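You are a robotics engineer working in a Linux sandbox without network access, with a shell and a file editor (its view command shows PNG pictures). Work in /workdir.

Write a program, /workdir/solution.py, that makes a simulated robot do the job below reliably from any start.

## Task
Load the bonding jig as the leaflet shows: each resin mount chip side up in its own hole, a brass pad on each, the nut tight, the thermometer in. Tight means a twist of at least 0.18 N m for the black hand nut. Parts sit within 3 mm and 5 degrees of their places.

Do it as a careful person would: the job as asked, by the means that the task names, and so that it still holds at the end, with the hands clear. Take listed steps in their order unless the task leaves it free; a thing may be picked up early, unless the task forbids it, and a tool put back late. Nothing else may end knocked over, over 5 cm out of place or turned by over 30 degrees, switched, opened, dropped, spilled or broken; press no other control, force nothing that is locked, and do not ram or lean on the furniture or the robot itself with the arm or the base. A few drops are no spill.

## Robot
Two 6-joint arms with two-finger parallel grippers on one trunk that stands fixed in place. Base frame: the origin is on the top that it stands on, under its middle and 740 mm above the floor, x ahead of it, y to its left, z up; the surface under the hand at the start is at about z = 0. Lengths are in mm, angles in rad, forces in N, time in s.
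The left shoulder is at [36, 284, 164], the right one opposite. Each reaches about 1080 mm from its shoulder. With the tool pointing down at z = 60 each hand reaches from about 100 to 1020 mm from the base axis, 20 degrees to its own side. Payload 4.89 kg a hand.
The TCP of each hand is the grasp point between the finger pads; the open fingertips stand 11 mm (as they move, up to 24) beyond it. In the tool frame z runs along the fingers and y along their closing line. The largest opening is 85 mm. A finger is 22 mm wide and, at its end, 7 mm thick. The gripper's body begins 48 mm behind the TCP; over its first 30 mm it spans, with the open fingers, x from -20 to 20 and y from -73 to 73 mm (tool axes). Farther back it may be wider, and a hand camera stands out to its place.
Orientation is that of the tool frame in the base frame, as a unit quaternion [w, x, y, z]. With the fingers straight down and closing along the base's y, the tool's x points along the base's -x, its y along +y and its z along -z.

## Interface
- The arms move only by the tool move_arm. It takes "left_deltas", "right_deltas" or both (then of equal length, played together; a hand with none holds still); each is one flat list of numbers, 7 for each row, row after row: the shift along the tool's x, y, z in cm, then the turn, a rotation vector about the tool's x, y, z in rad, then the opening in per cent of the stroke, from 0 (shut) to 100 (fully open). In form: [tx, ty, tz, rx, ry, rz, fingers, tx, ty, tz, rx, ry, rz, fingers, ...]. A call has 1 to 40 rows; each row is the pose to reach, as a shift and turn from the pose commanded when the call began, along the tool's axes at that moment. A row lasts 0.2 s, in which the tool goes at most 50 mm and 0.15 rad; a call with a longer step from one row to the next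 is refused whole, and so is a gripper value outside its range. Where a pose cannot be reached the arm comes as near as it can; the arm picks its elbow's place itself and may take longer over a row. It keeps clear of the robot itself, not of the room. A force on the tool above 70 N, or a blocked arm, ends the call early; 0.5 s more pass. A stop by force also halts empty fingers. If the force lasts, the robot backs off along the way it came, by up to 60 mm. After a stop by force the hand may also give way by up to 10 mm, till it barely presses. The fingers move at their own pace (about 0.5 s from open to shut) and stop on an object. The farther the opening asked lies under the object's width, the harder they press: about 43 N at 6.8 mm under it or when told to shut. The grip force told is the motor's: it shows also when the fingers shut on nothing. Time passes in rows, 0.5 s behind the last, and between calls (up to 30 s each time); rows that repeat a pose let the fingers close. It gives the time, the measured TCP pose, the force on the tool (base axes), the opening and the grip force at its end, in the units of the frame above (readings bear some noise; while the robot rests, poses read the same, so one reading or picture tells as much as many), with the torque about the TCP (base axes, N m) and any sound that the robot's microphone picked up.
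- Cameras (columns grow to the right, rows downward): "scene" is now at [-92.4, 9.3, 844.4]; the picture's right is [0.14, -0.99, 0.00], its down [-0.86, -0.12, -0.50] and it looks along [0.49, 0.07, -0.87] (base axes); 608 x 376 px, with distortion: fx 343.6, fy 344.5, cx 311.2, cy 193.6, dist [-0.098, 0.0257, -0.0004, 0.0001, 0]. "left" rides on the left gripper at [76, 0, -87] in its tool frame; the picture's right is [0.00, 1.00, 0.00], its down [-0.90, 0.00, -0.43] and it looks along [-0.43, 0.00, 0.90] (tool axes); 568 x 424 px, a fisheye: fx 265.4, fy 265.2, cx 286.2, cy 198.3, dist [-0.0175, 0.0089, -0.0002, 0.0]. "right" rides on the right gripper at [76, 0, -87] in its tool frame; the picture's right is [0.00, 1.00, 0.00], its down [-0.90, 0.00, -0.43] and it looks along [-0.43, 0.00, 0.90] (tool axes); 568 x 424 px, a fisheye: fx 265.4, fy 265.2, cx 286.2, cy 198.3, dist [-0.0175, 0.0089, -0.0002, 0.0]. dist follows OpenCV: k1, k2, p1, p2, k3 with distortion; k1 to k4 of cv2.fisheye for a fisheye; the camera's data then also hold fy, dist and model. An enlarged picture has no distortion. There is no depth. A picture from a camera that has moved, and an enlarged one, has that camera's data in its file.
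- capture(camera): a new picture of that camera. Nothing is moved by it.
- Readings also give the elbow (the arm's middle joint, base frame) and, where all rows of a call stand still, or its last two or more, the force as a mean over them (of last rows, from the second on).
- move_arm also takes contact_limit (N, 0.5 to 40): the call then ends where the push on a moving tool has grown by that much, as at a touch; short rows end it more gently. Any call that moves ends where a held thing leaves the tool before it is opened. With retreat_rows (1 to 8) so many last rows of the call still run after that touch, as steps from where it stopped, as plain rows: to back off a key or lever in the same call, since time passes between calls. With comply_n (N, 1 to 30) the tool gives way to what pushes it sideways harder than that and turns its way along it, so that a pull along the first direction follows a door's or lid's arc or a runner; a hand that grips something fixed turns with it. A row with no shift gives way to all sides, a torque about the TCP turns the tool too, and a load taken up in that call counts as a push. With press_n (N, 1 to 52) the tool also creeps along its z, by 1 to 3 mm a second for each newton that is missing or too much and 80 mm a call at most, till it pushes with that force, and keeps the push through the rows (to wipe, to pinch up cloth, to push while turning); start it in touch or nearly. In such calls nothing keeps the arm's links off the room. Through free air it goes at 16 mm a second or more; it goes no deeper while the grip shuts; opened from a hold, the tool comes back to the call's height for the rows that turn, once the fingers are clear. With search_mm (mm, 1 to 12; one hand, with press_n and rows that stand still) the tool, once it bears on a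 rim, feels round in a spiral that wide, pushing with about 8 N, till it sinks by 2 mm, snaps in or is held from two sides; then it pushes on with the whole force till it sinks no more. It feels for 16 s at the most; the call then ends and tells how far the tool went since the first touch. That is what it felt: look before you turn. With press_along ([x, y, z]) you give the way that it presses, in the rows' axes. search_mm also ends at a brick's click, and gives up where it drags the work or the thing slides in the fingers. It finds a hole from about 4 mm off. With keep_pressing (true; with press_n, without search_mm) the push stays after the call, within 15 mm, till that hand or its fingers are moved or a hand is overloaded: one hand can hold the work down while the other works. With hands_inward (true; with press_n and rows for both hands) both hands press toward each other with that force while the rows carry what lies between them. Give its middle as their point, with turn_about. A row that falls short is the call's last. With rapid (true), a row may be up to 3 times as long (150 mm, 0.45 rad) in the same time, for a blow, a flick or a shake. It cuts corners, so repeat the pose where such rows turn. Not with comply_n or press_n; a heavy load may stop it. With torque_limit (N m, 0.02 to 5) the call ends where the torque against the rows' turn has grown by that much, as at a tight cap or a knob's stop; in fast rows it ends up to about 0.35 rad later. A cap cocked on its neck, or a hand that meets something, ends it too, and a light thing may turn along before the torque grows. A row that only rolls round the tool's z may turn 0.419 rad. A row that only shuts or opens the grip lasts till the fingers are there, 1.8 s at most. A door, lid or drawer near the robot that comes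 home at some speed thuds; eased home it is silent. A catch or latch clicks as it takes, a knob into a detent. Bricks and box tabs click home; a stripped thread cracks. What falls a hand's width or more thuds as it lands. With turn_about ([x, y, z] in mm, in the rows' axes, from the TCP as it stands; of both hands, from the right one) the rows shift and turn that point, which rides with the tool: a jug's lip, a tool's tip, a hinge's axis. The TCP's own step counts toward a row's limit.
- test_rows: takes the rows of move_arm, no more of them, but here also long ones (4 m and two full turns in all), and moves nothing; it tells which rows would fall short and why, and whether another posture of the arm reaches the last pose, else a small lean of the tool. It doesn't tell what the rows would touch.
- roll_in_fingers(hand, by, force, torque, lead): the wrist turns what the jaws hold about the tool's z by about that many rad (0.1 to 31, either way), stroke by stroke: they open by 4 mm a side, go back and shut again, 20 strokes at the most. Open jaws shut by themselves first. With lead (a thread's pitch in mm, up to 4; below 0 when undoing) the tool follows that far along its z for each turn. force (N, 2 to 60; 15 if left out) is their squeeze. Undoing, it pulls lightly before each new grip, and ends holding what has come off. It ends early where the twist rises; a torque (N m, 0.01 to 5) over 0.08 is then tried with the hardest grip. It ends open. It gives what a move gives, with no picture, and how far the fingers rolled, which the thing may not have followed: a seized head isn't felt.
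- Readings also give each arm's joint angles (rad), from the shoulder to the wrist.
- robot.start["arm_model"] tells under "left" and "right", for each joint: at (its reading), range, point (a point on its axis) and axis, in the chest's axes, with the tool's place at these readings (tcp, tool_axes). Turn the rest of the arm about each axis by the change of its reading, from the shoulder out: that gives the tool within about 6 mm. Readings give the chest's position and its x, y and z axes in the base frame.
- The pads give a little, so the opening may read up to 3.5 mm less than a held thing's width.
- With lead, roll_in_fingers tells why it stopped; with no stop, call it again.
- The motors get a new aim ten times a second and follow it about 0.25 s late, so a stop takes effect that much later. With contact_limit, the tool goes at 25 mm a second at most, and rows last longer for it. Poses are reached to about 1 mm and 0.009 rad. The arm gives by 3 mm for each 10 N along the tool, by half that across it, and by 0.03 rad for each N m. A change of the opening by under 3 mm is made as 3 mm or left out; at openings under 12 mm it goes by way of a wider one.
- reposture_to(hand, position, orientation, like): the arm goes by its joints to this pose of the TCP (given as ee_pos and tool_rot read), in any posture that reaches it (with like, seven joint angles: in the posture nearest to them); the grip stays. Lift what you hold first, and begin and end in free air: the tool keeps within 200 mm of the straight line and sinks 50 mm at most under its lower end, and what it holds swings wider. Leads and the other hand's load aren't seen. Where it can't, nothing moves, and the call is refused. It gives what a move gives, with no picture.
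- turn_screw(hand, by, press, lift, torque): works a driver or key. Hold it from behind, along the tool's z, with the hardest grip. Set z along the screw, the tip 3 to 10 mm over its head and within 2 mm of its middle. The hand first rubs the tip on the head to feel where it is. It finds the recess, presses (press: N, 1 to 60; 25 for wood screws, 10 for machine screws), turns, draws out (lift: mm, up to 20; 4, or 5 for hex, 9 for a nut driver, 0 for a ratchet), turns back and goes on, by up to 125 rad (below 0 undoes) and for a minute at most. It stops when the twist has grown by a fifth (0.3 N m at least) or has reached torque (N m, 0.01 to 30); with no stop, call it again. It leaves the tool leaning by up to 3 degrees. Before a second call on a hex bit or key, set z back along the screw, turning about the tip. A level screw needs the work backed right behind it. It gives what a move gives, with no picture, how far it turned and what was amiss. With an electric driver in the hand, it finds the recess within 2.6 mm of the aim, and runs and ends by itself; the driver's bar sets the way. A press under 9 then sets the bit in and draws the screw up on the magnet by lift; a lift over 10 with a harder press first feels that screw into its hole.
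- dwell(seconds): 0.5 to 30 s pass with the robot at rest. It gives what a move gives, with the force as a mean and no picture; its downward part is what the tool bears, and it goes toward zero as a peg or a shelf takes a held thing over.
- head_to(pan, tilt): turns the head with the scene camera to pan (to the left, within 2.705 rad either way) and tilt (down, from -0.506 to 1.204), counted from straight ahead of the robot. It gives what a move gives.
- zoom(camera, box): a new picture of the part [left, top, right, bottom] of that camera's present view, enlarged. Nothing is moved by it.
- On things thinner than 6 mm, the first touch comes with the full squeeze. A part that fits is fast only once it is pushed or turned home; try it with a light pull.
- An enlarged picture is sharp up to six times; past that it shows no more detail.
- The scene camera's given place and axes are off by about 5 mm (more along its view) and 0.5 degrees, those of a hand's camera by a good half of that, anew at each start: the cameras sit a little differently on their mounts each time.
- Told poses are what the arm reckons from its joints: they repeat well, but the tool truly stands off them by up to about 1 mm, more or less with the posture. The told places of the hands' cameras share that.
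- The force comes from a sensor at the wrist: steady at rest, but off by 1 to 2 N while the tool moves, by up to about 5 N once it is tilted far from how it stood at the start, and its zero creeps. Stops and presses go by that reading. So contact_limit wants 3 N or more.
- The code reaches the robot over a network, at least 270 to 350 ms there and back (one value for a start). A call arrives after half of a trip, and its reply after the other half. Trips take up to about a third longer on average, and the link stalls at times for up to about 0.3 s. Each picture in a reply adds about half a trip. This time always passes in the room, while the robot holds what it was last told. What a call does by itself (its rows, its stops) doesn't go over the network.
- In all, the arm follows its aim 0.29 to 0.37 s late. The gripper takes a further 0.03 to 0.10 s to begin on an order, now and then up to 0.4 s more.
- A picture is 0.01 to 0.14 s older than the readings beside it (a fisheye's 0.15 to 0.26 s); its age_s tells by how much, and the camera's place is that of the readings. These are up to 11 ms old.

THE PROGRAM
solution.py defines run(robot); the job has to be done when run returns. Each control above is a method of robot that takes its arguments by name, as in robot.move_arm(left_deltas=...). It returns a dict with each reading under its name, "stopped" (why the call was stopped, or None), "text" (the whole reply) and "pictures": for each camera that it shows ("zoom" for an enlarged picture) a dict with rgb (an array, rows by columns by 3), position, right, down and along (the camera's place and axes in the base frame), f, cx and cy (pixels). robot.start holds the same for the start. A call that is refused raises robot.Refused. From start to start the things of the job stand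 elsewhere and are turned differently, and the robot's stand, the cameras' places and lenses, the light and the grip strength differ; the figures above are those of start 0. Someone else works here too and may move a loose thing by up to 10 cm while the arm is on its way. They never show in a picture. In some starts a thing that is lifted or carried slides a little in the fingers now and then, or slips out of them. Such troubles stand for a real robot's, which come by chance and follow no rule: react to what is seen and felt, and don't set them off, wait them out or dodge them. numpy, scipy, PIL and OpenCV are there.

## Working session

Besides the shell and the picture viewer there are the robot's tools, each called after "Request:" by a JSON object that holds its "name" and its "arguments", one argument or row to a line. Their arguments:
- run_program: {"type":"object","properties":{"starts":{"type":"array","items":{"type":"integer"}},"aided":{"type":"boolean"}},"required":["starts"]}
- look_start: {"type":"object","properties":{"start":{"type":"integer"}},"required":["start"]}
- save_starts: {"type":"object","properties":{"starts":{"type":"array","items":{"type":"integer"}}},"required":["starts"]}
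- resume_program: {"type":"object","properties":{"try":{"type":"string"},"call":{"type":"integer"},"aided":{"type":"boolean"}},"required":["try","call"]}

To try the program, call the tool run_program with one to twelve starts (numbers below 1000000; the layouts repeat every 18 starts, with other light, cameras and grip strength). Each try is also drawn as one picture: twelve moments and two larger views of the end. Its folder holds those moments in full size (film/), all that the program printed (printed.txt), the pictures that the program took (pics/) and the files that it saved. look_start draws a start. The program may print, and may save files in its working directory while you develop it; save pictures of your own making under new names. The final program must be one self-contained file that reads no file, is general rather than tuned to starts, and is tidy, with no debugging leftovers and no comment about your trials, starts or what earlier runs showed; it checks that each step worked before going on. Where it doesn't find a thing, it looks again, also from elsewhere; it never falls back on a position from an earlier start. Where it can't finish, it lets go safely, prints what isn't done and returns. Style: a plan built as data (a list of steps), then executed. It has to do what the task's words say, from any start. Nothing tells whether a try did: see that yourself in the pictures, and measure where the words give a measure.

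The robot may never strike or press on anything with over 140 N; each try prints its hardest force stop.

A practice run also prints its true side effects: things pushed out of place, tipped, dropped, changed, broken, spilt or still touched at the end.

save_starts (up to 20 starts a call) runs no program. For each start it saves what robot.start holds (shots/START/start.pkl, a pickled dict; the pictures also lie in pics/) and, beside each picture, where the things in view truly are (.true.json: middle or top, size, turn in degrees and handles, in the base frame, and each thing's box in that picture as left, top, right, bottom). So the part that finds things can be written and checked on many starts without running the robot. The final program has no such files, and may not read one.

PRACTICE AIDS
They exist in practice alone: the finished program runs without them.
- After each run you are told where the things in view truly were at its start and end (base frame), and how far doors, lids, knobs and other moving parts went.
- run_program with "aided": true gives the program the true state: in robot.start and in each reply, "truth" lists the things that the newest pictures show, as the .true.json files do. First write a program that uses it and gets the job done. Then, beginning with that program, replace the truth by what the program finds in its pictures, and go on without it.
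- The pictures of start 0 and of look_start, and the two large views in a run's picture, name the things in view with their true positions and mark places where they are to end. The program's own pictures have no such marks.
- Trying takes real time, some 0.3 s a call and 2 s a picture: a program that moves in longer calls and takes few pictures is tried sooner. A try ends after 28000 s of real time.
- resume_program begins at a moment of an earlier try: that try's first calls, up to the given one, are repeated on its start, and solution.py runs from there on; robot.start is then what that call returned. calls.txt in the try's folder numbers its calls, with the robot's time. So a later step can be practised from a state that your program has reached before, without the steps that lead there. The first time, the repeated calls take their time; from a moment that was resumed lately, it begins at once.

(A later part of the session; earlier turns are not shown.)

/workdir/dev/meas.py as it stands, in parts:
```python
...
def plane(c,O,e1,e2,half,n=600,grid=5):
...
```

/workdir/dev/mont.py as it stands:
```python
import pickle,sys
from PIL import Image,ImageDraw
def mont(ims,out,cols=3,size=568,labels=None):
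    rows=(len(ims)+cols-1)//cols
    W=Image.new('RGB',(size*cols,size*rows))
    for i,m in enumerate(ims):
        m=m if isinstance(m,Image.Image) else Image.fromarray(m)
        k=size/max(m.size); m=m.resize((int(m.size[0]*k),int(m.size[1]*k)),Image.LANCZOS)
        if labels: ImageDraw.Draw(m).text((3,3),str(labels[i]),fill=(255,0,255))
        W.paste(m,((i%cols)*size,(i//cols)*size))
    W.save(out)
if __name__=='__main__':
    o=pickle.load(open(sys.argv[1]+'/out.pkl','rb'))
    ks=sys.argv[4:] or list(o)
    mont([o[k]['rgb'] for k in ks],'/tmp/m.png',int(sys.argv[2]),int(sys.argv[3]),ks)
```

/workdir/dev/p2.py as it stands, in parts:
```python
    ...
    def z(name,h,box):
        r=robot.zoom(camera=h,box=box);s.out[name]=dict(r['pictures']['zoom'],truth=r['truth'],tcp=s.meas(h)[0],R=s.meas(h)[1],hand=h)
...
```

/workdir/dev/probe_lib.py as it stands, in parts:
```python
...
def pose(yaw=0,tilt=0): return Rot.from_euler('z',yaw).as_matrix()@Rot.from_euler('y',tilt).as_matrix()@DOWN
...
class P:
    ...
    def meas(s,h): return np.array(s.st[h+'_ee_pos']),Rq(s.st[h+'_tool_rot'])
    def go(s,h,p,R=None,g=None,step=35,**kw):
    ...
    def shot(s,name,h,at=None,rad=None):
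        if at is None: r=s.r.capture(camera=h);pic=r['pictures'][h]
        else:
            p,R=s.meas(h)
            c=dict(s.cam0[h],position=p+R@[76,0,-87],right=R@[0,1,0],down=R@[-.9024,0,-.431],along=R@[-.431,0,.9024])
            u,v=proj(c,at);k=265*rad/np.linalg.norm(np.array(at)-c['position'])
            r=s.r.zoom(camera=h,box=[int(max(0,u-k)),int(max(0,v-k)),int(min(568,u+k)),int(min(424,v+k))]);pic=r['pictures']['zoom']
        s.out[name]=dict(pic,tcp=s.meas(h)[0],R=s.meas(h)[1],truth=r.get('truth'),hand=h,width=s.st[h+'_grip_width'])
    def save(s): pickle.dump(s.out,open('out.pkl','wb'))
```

View /tmp/m.png

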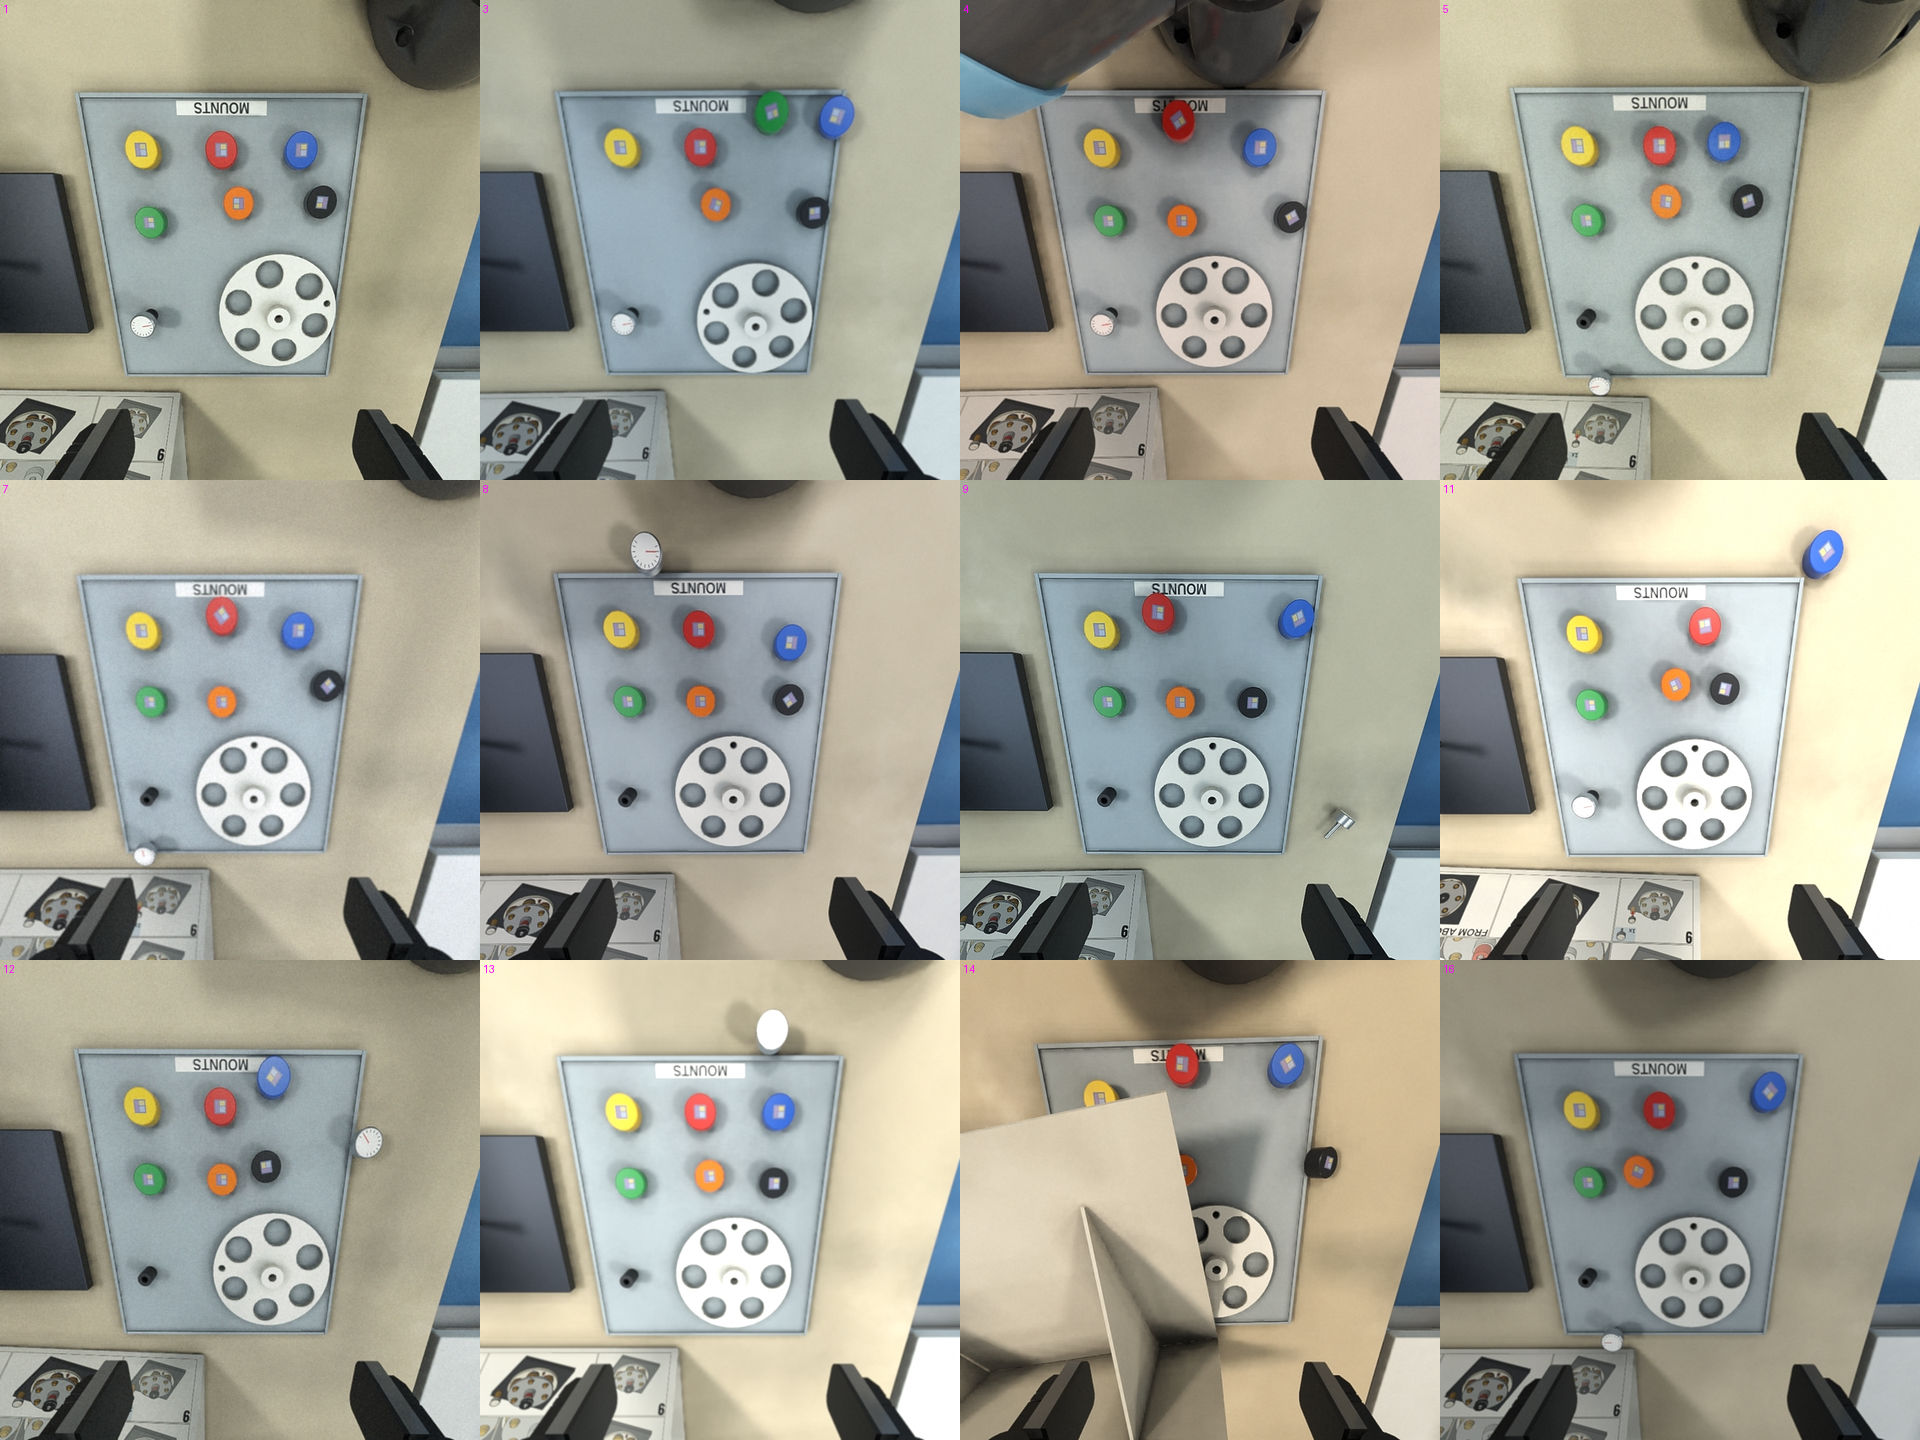

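View /tmp/m1.png

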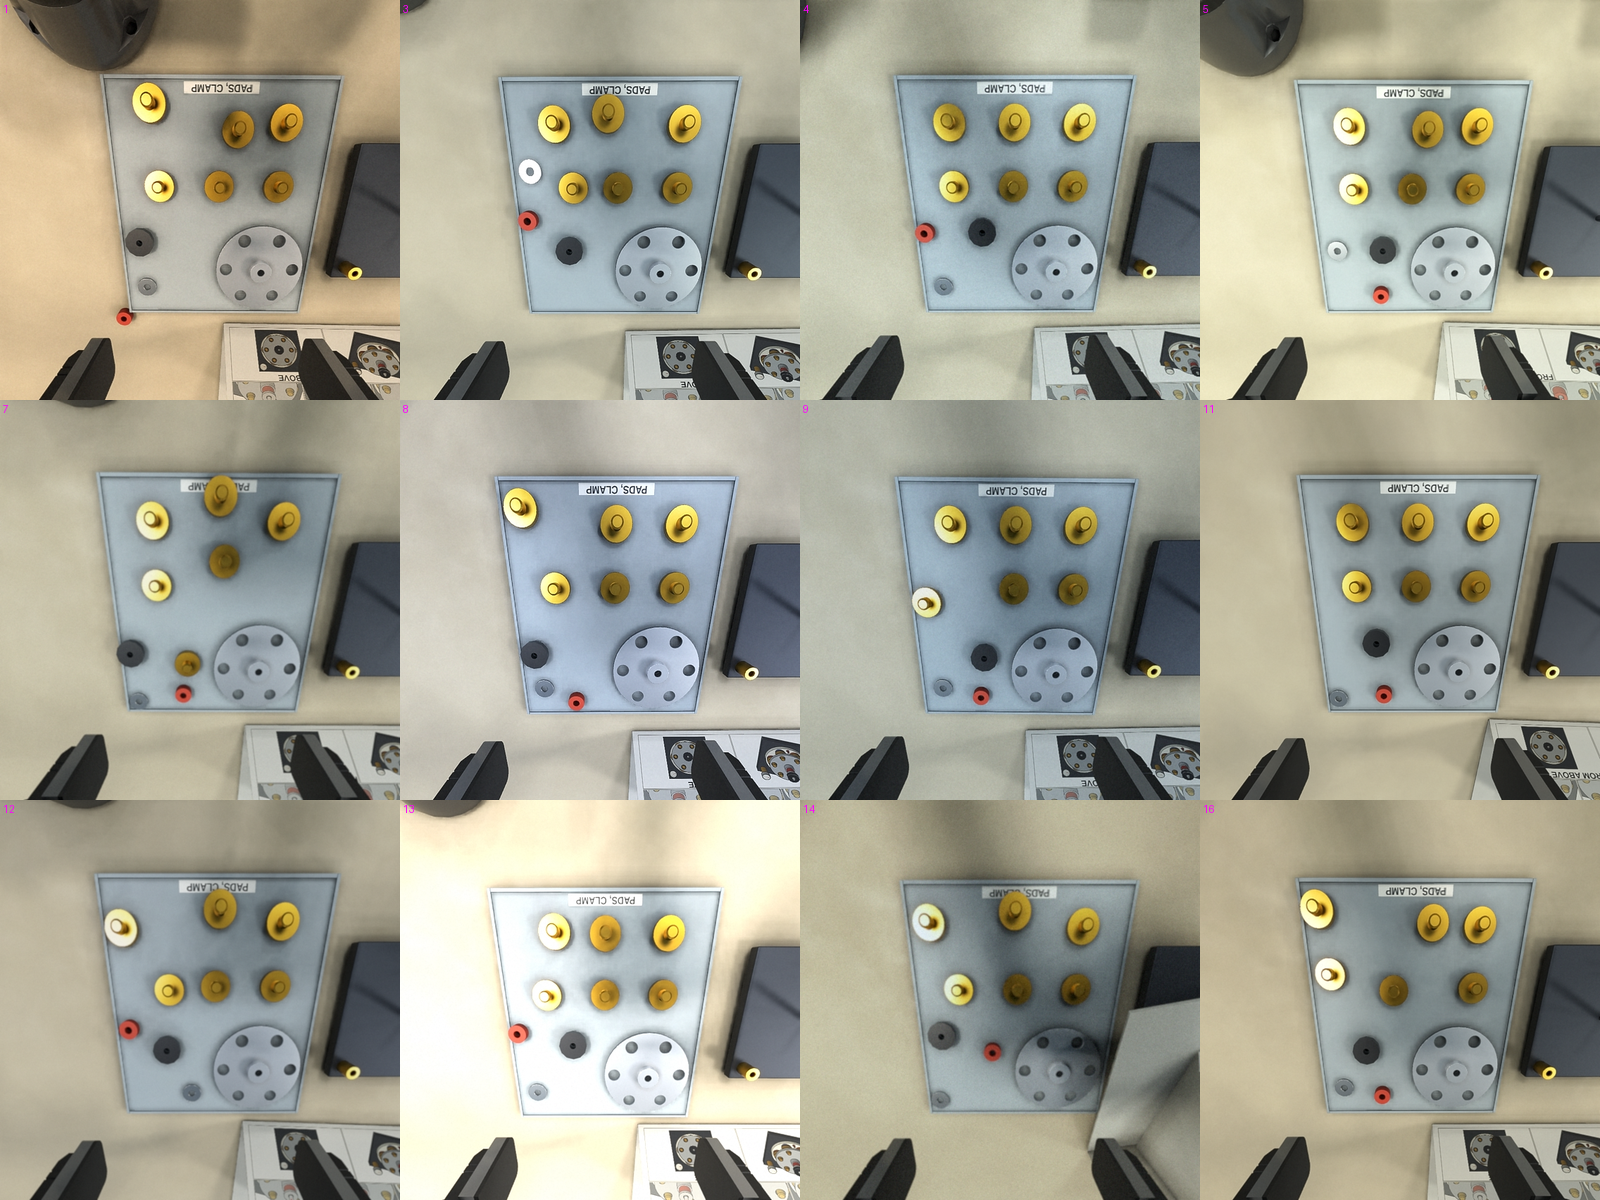

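View /tmp/m2.png

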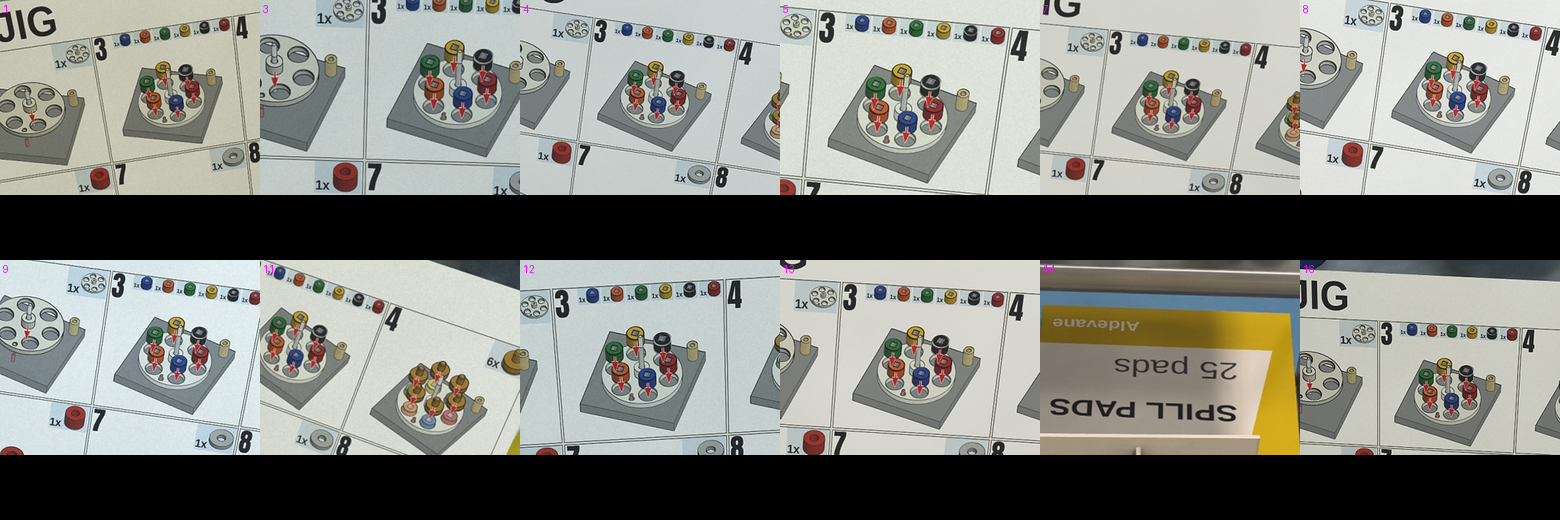

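```bash
cd /workdir
cat > dev/p3.py <<'EOF'
def test(s,h,way):
    p0,R0=s.cmd[h];rows=[]
    for p,R in way:
        rows+=list(R0.T@(np.array(p)-p0)/10)+list(Rot.from_matrix(R0.T@R).as_rotvec())+[100]
    return s.r.test_rows(**{h+'_deltas':[float(x) for x in rows]})
def run(robot):
    s=P(robot)
    s.go('left',[577,190,400],pose());s.go('right',[630,-400,400],pose())
    s.go('left',[400,300,400],pose());s.go('left',[350,300,150],pose())
    for tgt in ([300,370,25],[237,370,25],[187,295,25],[165,367,25],[187,445,25]):
        for yaw,tilt in ((0,0),(1.57,0),(-1.57,0),(3.0,-.4),(-3.0,-.4)):
            R=pose(yaw,tilt)
            r=test(s,'left',[([350,300,150],pose(yaw/2,tilt/2)),([350,300,150],R),(np.array(tgt)+[0,0,60],R),(tgt,R)])
            print(tgt,yaw,tilt,'::',r['text'])
    print({k:v for k,v in r.items() if k!='text'})
    print(' '*3000)
EOF
cat dev/probe_lib.py dev/p3.py > solution.py
```

```text
(no output)
```

Request:
{"name": "run_program", "arguments": {
  "starts": [0]
}}

```text
start 0: the program ran to its end; ended at 18 s after 29 calls; force stops 0; side effects: none; picture: runs/007_start0/film.png
truly, at the start (base frame, mm): bonding jig base middle [390.0, 70.0, 58.0], turned -90.0 degrees; white locating disc middle [455.0, 355.0, 21.0], turned -90.0 degrees; red resin mount middle [275.0, 327.0, 18.0], turned 100.0 degrees; black resin mount middle [350.0, 395.0, 18.0], turned -90.0 degrees; yellow resin mount middle [287.0, 245.0, 18.0], turned -90.0 degrees; green resin mount middle [350.0, 245.0, 18.0], turned -90.0 degrees; orange resin mount middle [350.0, 320.0, 18.0], turned -90.0 degrees; blue resin mount middle [291.0, 421.0, 18.0], turned 77.0 degrees; brass pressure pad middle [354.0, -105.0, 23.0], turned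 -90.0 degrees; brass pressure pad middle [354.0, -180.0, 23.0], turned -90.0 degrees; brass pressure pad middle [354.0, -255.0, 23.0], turned -90.0 degrees; brass pressure pad middle [286.0, -105.0, 23.0], turned -90.0 degrees; brass pressure pad middle [268.0, -162.0, 23.0], turned -56.0 degrees; brass pressure pad middle [286.0, -255.0, 23.0], turned -90.0 degrees; pressure plate middle [465.0, -118.0, 19.0], turned -90.0 degrees; red buffer sleeve middle [505.0, -225.0, 16.0], turned -90.0 degrees
truly, at the end (base frame, mm): bonding jig base middle [390.0, 70.0, 58.0], turned -90.0 degrees; white locating disc middle [455.0, 355.0, 21.0], turned -90.0 degrees; red resin mount middle [275.0, 327.0, 18.0], turned 100.0 degrees; black resin mount middle [350.0, 395.0, 18.0], turned -90.0 degrees; yellow resin mount middle [287.0, 245.0, 18.0], turned -90.0 degrees; green resin mount middle [350.0, 245.0, 18.0], turned -90.0 degrees; orange resin mount middle [350.0, 320.0, 18.0], turned -90.0 degrees; blue resin mount middle [291.0, 421.0, 18.0], turned 77.0 degrees; brass pressure pad middle [354.0, -105.0, 23.0], turned -90.0 degrees; brass pressure pad middle [354.0, -180.0, 23.0], turned -90.0 degrees; brass pressure pad middle [354.0, -255.0, 23.0], turned -90.0 degrees; brass pressure pad middle [286.0, -105.0, 23.0], turned -90.0 degrees; brass pressure pad middle [268.0, -162.0, 23.0], turned -56.0 degrees; brass pressure pad middle [286.0, -255.0, 23.0], turned -90.0 degrees; pressure plate middle [465.0, -118.0, 19.0], turned -90.0 degrees; red buffer sleeve middle [505.0, -225.0, 16.0], turned -90.0 degrees
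```

```bash
cd /workdir; cut -c1-520 runs/007_start0/printed.txt | tail -n +5
```

```text
[300, 370, 25] 0 0 :: left hand would fall short: row 4 (row 4: the arm would meet the robot's body; short by 9.0 mm and 0.0 rad; no clear posture reaches the last pose from here; it does with the tool turned by [-0.192, 0.192, 0.0] rad about the base axes)
[300, 370, 25] 1.57 0 :: left hand would fall short: row 4 (row 4: the arm would meet the robot's body; short by 9.0 mm and 0.0 rad; no clear posture reaches the last pose from here; it does with the tool turned by [0.0, -0.262, 0.0] rad about the base axes)
[300, 370, 25] -1.57 0 :: left hand would fall short: row 4 (row 4: the arm would meet the robot's body; short by 9.0 mm and 0.0 rad; no clear posture reaches the last pose from here; it does with the tool turned by [0.0, 0.262, 0.0] rad about the base axes)
[300, 370, 25] 3.0 -0.4 :: every row is in reach
[300, 370, 25] -3.0 -0.4 :: left hand would fall short: row 3, 4 (row 3: joint 6 at its end (1 is at the shoulder); short by 109.0 mm and 0.017 rad; another posture of the arm reaches the last pose)
[237, 370, 25] 0 0 :: left hand would fall short: row 3, 4 (row 3: the arm would meet the robot's body; short by 37.0 mm and 0.0 rad; no clear posture reaches the last pose from here; it does with the tool turned by [0.0, 0.262, 0.0] rad about the base axes)
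[237, 370, 25] 1.57 0 :: left hand would fall short: row 3, 4 (row 3: the arm would meet the robot's body; short by 28.0 mm and 0.0 rad; no clear posture reaches the last pose from here; it does with the tool turned by [0.0, 0.262, 0.0] rad about the base axes)
[237, 370, 25] -1.57 0 :: left hand would fall short: row 3, 4 (row 3: the arm would meet the robot's body; short by 28.0 mm and 0.0 rad; no clear posture reaches the last pose from here; it does with the tool turned by [0.0, 0.262, 0.0] rad about the base axes)
[237, 370, 25] 3.0 -0.4 :: every row is in reach
[237, 370, 25] -3.0 -0.4 :: left hand would fall short: row 3, 4 (row 3: joint 6 at its end (1 is at the shoulder); short by 149.0 mm and 0.017 rad; another posture of the arm reaches the last pose)
[187, 295, 25] 0 0 :: left hand would fall short: row 3, 4 (row 3: the arm would meet the robot's body; short by 58.0 mm and 0.0 rad; no clear posture reaches the last pose from here; it does with the tool turned by [0.0, 0.524, 0.0] rad about the base axes)
[187, 295, 25] 1.57 0 :: left hand would fall short: row 3, 4 (row 3: the arm would meet the robot's body; short by 48.0 mm and 0.0 rad; no clear posture reaches the last pose from here; it does with the tool turned by [0.192, 0.192, 0.0] rad about the base axes)
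[187, 295, 25] -1.57 0 :: left hand would fall short: row 3, 4 (row 3: the arm would meet the robot's body; short by 48.0 mm and 0.0 rad; no clear posture reaches the last pose from here; it does with the tool turned by [0.192, 0.192, 0.0] rad about the base axes)
[187, 295, 25] 3.0 -0.4 :: every row is in reach
[187, 295, 25] -3.0 -0.4 :: left hand would fall short: row 3, 4 (row 3: joint 6 at its end (1 is at the shoulder); short by 143.0 mm and 0.017 rad; another posture of the arm reaches the last pose)
[165, 367, 25] 0 0 :: left hand would fall short: row 3, 4 (row 3: the arm would meet the robot's body; short by 101.0 mm and 0.0 rad; no clear posture reaches the last pose from here)
[165, 367, 25] 1.57 0 :: left hand would fall short: row 3, 4 (row 3: the arm would meet the robot's body; short by 100.0 mm and 0.0 rad; no clear posture reaches the last pose from here)
[165, 367, 25] -1.57 0 :: left hand would fall short: row 3, 4 (row 3: the arm would meet the robot's body; short by 100.0 mm and 0.0 rad; no clear posture reaches the last pose from here)
[165, 367, 25] 3.0 -0.4 :: left hand would fall short: row 3, 4 (row 3: the arm would meet the robot's body; short by 28.0 mm and 0.0 rad; no clear posture reaches the last pose from here; it does with the tool turned by [-0.14, 0.209, 0.07] rad about the base axes)
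[165, 367, 25] -3.0 -0.4 :: left hand would fall short: row 3, 4 (row 3: joint 6 at its end (1 is at the shoulder); short by 208.0 mm and 0.017 rad; no clear posture reaches the last pose from here)
[187, 445, 25] 0 0 :: left hand would fall short: row 3, 4 (row 3: the arm would meet the robot's body; short by 102.0 mm and 0.0 rad; no clear posture reaches the last pose from here; it does with the tool turned by [0.0, 0.524, 0.0] rad about the base axes)
[187, 445, 25] 1.57 0 :: left hand would fall short: row 3, 4 (row 3: the arm would meet the robot's body; short by 104.0 mm and 0.0 rad; no clear posture reaches the last pose from here)
[187, 445, 25] -1.57 0 :: left hand would fall short: row 3, 4 (row 3: the arm would meet the robot's body; short by 104.0 mm and 0.0 rad; no clear posture reaches the last pose from here)
[187, 445, 25] 3.0 -0.4 :: left hand would fall short: row 3, 4 (row 3: the arm would meet the robot's body; short by 31.0 mm and 0.0 rad; no clear posture reaches the last pose from here; it does with the tool turned by [-0.14, 0.209, 0.07] rad about the base axes)
[187, 445, 25] -3.0 -0.4 :: left hand would fall short: row 3, 4 (row 3: joint 6 at its end (1 is at the shoulder); short by 229.0 mm and 0.017 rad; no clear posture reaches the last pose from here; it does with the tool turned by [-0.192, 0.157, 0.07] rad about the base axes)
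{'stopped': None, 'left hand would fall short': 'row 3, 4 (row 3: joint 6 at its end (1 is at the shoulder); short by 229.0 mm and 0.017 rad; no clear posture reaches the last pose from here; it does with the tool turned by [-0.192, 0.157, 0.07] rad about the base axes)', 'pictures': {}}
                                                                                                                                                                                                                                                                                                                                                                                                                                                                                                                                        
```

```bash
cd /workdir
cat > dev/p4.py <<'EOF'
def test(s,h,way):
    p0,R0=s.cmd[h];rows=[]
    for p,R in way:
        rows+=list(R0.T@(np.array(p)-p0)/10)+list(Rot.from_matrix(R0.T@R).as_rotvec())+[100]
    return s.r.test_rows(**{h+'_deltas':[float(x) for x in rows]})
def run(robot):
    s=P(robot)
    s.go('left',[577,190,400],pose());s.go('right',[630,-400,400],pose())
    s.go('left',[400,150,400],pose());s.go('left',[400,150,200],pose())
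    s.go('right',[400,-400,400],pose());s.go('right',[400,-150,300],pose(1.5708,-0.6));s.go('right',[400,-130,270],pose(1.5708,-1.126))
    s.shot('side100','right',[400,150,270],150)
    s.go('left',[400,150,200],pose(1.5708))
    s.shot('front100','right',[400,150,270],150)
    for g in (55,35,16):
        s.go('left',[400,150,200],g=g);s.go('left',[400,150,200])
        s.shot(f'front{g}','right',[400,150,230],90)
    s.go('left',[400,150,200],pose(0))
    s.shot('side16','right',[400,150,230],90)
    s.go('left',[400,400,300],pose(0))
    s.go('right',[560,-330,200],pose(1.5708,-1.126))
    s.shot('leaf','right')
    s.go('right',[450,-330,300],pose(0))
    # fingertip touch on the bare table
    s.go('left',[450,600,100],pose(0))
    for g in (100,55,35,16,0):
        s.go('left',[450,600,35],g=g);s.go('left',[450,600,35])
        s.go('left',[450,600,0],step=2,contact_limit=4)
        r=robot.dwell(seconds=.5);print('touch',g,r['left_ee_pos'],r['left_wrist_force'],r['left_grip_width'])
    s.go('left',[450,600,100])
    s.save()
    print(' '*3000)
EOF
cat dev/probe_lib.py dev/p4.py > solution.py
```

```text
(no output)
```

Request:
{"name": "run_program", "arguments": {
  "starts": [0]
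}}

```text
start 0: the program ran to its end; ended at 86 s after 47 calls; force stops 0; side effects: none; picture: runs/008_start0/film.png
truly, at the start (base frame, mm): bonding jig base middle [390.0, 70.0, 58.0], turned -90.0 degrees; white locating disc middle [455.0, 355.0, 21.0], turned -90.0 degrees; red resin mount middle [275.0, 327.0, 18.0], turned 100.0 degrees; black resin mount middle [350.0, 395.0, 18.0], turned -90.0 degrees; yellow resin mount middle [287.0, 245.0, 18.0], turned -90.0 degrees; green resin mount middle [350.0, 245.0, 18.0], turned -90.0 degrees; orange resin mount middle [350.0, 320.0, 18.0], turned -90.0 degrees; blue resin mount middle [291.0, 421.0, 18.0], turned 77.0 degrees; brass pressure pad middle [354.0, -105.0, 23.0], turned -90.0 degrees; brass pressure pad middle [354.0, -180.0, 23.0], turned -90.0 degrees; brass pressure pad middle [354.0, -255.0, 23.0], turned -90.0 degrees; brass pressure pad middle [286.0, -105.0, 23.0], turned -90.0 degrees; brass pressure pad middle [268.0, -162.0, 23.0], turned -56.0 degrees; brass pressure pad middle [286.0, -255.0, 23.0], turned -90.0 degrees; pressure plate middle [465.0, -118.0, 19.0], turned -90.0 degrees; red buffer sleeve middle [505.0, -225.0, 16.0], turned -90.0 degrees
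truly, at the end (base frame, mm): bonding jig base middle [390.0, 70.0, 58.0], turned -90.0 degrees; white locating disc middle [455.0, 355.0, 21.0], turned -90.0 degrees; red resin mount middle [275.0, 327.0, 18.0], turned 100.0 degrees; black resin mount middle [350.0, 395.0, 18.0], turned -90.0 degrees; yellow resin mount middle [287.0, 245.0, 18.0], turned -90.0 degrees; green resin mount middle [350.0, 245.0, 18.0], turned -90.0 degrees; orange resin mount middle [350.0, 320.0, 18.0], turned -90.0 degrees; blue resin mount middle [291.0, 421.0, 18.0], turned 77.0 degrees; brass pressure pad middle [354.0, -105.0, 23.0], turned -90.0 degrees; brass pressure pad middle [354.0, -180.0, 23.0], turned -90.0 degrees; brass pressure pad middle [354.0, -255.0, 23.0], turned -90.0 degrees; brass pressure pad middle [286.0, -105.0, 23.0], turned -90.0 degrees; brass pressure pad middle [268.0, -162.0, 23.0], turned -56.0 degrees; brass pressure pad middle [286.0, -255.0, 23.0], turned -90.0 degrees; pressure plate middle [465.0, -118.0, 19.0], turned -90.0 degrees; red buffer sleeve middle [505.0, -225.0, 16.0], turned -90.0 degrees
```

```bash
cd /workdir; cut -c1-300 runs/008_start0/printed.txt | tail -n 23; python3 - <<'EOF'
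import sys,pickle;sys.path.insert(0,'dev')
import meas,numpy as np
from mont import mont
o=pickle.load(open('runs/008_start0/out.pkl','rb'))
X=[1,0,0];Z=[0,0,-1]
ims=[meas.plane(o[k],[400,150,z],X,Z,h,grid=g) for k,z,h,g in [('side100',270,130,10),('front100',270,130,10),('front55',230,70,5),('front35',230,70,5),('side16',230,70,5)]]+[o['leaf']['rgb']]
mont(ims,'/tmp/m.png',3,600)
EOF
```

```text
left go [450. 600. 100.] err [-0.2 -0.2 -0.4] [0. 0. 0.] None F [0.0, -0.6, -0.9] w 13.3 0.0
left go [450. 600.  35.] err [ 0.1 -0.1  0. ] [0. 0. 0.] None F [-0.2, -0.2, 0.5] w 85.1 0.1
left go [450. 600.  35.] err [ 0.1 -0.1  0.1] [0. 0. 0.] None F [-0.2, -0.2, 0.3] w 85.1 0.0
left go [450. 600.   0.] err [ 0.4  0.  10.8] [0. 0. 0.] stopped in row 15 (left hand): the force on the tool changed by as much as was asked; the commanded pose now lies on the row's line, as far along as the tool got F [1.0, 0.0, 0.2] w 85.1 0.0
touch 100 [450.4, 599.9, 10.8] [0.8, -0.4, 0.0] 85.1
left go [450. 600.  35.] err [-0.5 -0.2 -0.1] [0. 0. 0.] None F [-0.9, -0.7, -1.1] w 47.1 0.0
left go [450. 600.  35.] err [-0.5 -0.1  0.1] [0. 0. 0.] None F [-0.7, -0.6, -1.1] w 47.1 0.1
left go [450. 600.   0.] err [-0.4  0.1 21.5] [-0.002  0.     0.   ] stopped in row 9 (left hand): the force on the tool changed by as much as was asked; the commanded pose now lies on the row's line, as far along as the tool got F [-0.5, -0.2, 0.9] w 47.1 0.1
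touch 55 [449.6, 600.0, 21.5] [-0.5, -0.6, 0.6] 47.1
left go [450. 600.  35.] err [-0.4  0.2 -0.4] [0.002 0.    0.   ] None F [-0.2, -0.9, -1.0] w 29.3 0.0
left go [450. 600.  35.] err [-0.3  0.2 -0.5] [0.002 0.    0.   ] None F [-0.5, -1.2, -0.8] w 29.3 0.0
left go [450. 600.   0.] err [ 0.   0.4 23.5] [0.002 0.    0.   ] stopped in row 8 (left hand): the force on the tool changed by as much as was asked; the commanded pose now lies on the row's line, as far along as the tool got F [0.2, -0.4, 0.4] w 29.3 0.1
touch 35 [450.0, 600.4, 23.5] [-0.1, -0.3, 0.1] 29.3
left go [450. 600.  35.] err [-0.1 -1.  -0.1] [0. 0. 0.] None F [0.0, -0.5, 0.1] w 13.3 0.1
left go [450. 600.  35.] err [-0.1 -1.  -0.1] [0. 0. 0.] None F [-0.1, -0.3, 0.0] w 13.3 0.1
left go [450. 600.   0.] err [ 0.   0.1 24.3] [0. 0. 0.] stopped in row 8 (left hand): the force on the tool changed by as much as was asked; the commanded pose now lies on the row's line, as far along as the tool got F [0.1, -0.2, -0.8] w 13.3 0.2
touch 16 [449.9, 600.1, 24.3] [0.1, -0.1, -1.1] 13.3
left go [450. 600.  35.] err [ 0.  -0.3 -0.4] [0. 0. 0.] None F [0.5, -0.3, -0.6] w 0.0 31.2
left go [450. 600.  35.] err [ 0.  -0.3 -0.4] [0. 0. 0.] None F [0.2, -0.1, -0.6] w 0.0 31.2
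left go [450. 600.   0.] err [ 0.   0.  23.8] [0. 0. 0.] stopped in row 8 (left hand): the force on the tool changed by as much as was asked; the commanded pose now lies on the row's line, as far along as the tool got F [0.5, -0.2, -0.2] w 0.0 31.5
touch 0 [450.0, 600.0, 23.8] [0.4, -0.1, -0.2] 0.0
left go [450. 600. 100.] err [-0.2  0.   0. ] [0. 0. 0.] None F [-0.1, -0.7, -0.3] w 0.0 31.7
                                                                                                                                                                                                                                                                                                            
```

View /tmp/m.png

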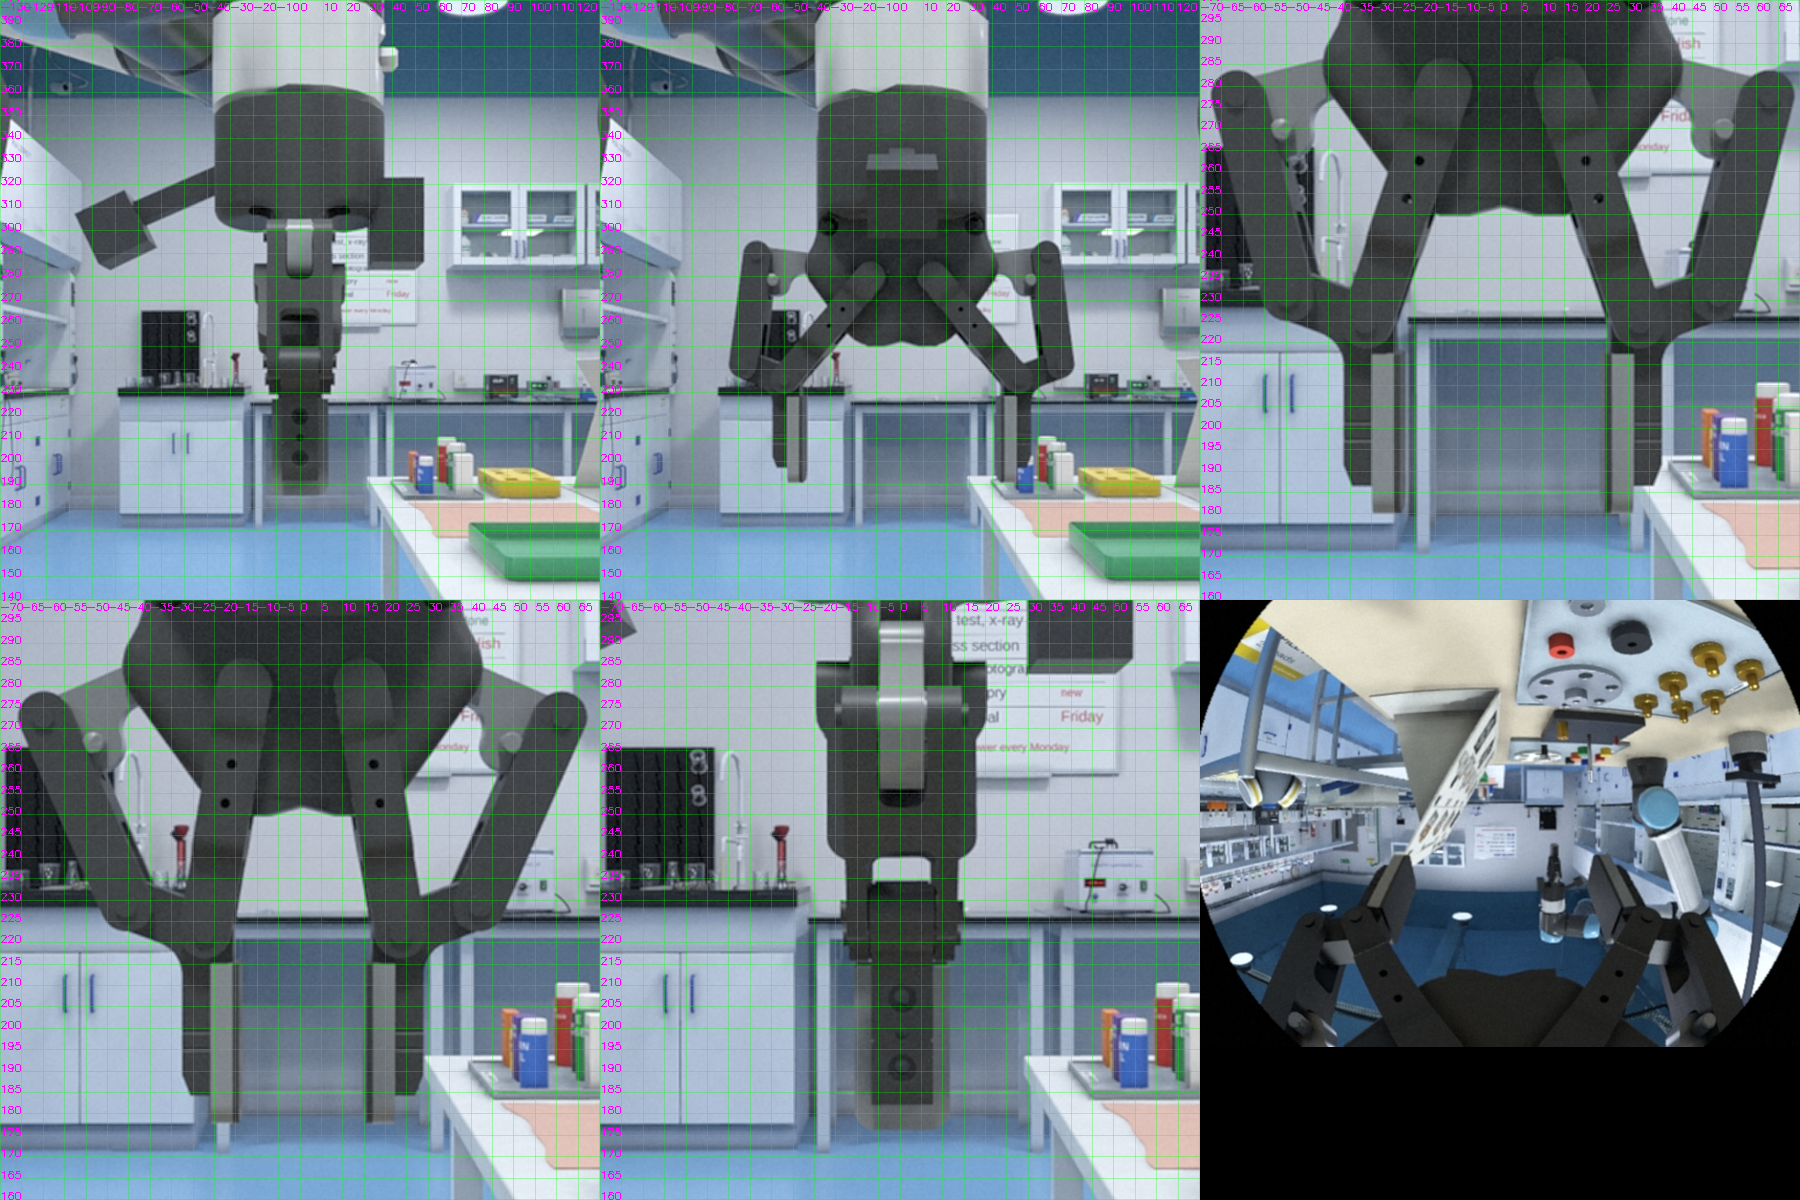

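```bash
cd /workdir
python3 - <<'EOF'
import pickle,numpy as np,cv2,sys
sys.path.insert(0,'dev')
from mont import mont
np.set_printoptions(precision=1,suppress=True)
def ray(c,uv):
    K=np.array([[c['f'],0,c['cx']],[0,c.get('fy',c['f']),c['cy']],[0,0,1]])
    x,y=cv2.undistortPoints(np.array([[uv]],float),K,np.array(c.get('dist',np.zeros(5))))[0,0]
    return x*c['right']+y*c['down']+c['along']
def hit(c,uv,ax,val):
    d=ray(c,uv);return c['position']+d*(val-c['position'][ax])/d[ax]
c=pickle.load(open('shots/0/start.pkl','rb'))['pictures']['scene']
bl,br=hit(c,(241,134),2,0),hit(c,(376,147),2,0)
print(bl,br,hit(c,(237,37),1,bl[1]),hit(c,(391,43),1,br[1]))
def proj(c,P):
    d=P-c['position'];z=d@c['along'];x=d@c['right']/z;y=d@c['down']/z;r2=x*x+y*y;k=c.get('dist',[0,0]);s=1+k[0]*r2+k[1]*r2*r2
    return np.stack([c['cx']+c['f']*x*s,c['cy']+c.get('fy',c['f'])*y*s],-1).astype(np.float32)
import json
ims=[]
for i in range(18):
    c=pickle.load(open(f'shots/{i}/start.pkl','rb'))['pictures']['scene']
    b=json.load(open(f'shots/{i}/pics/000_scene.true.json'))['things'][0]['centre']
    t=np.linspace(-1,1,300)*400
    P=np.stack([b[0]+100-t[:,None]+0*t,b[1]-t[None,:]+0*t[:,None],0*t[:,None]+0*t],-1)
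    uv=proj(c,P);im=cv2.remap(c['rgb'],uv[...,0],uv[...,1],cv2.INTER_LINEAR)
    cv2.line(im,(int(150-210*.375),int(150-80*.375)),(int(150+210*.375),int(150-80*.375)),(255,0,0))
    ims.append(im)
mont(ims,'/tmp/m.png',6,300,list(range(18)))
EOF
```

```text
[572.5 325.5   0. ] [ 579.  -100.3    0. ] [705.1 325.5 257.1] [ 777.5 -100.3  228.2]
```

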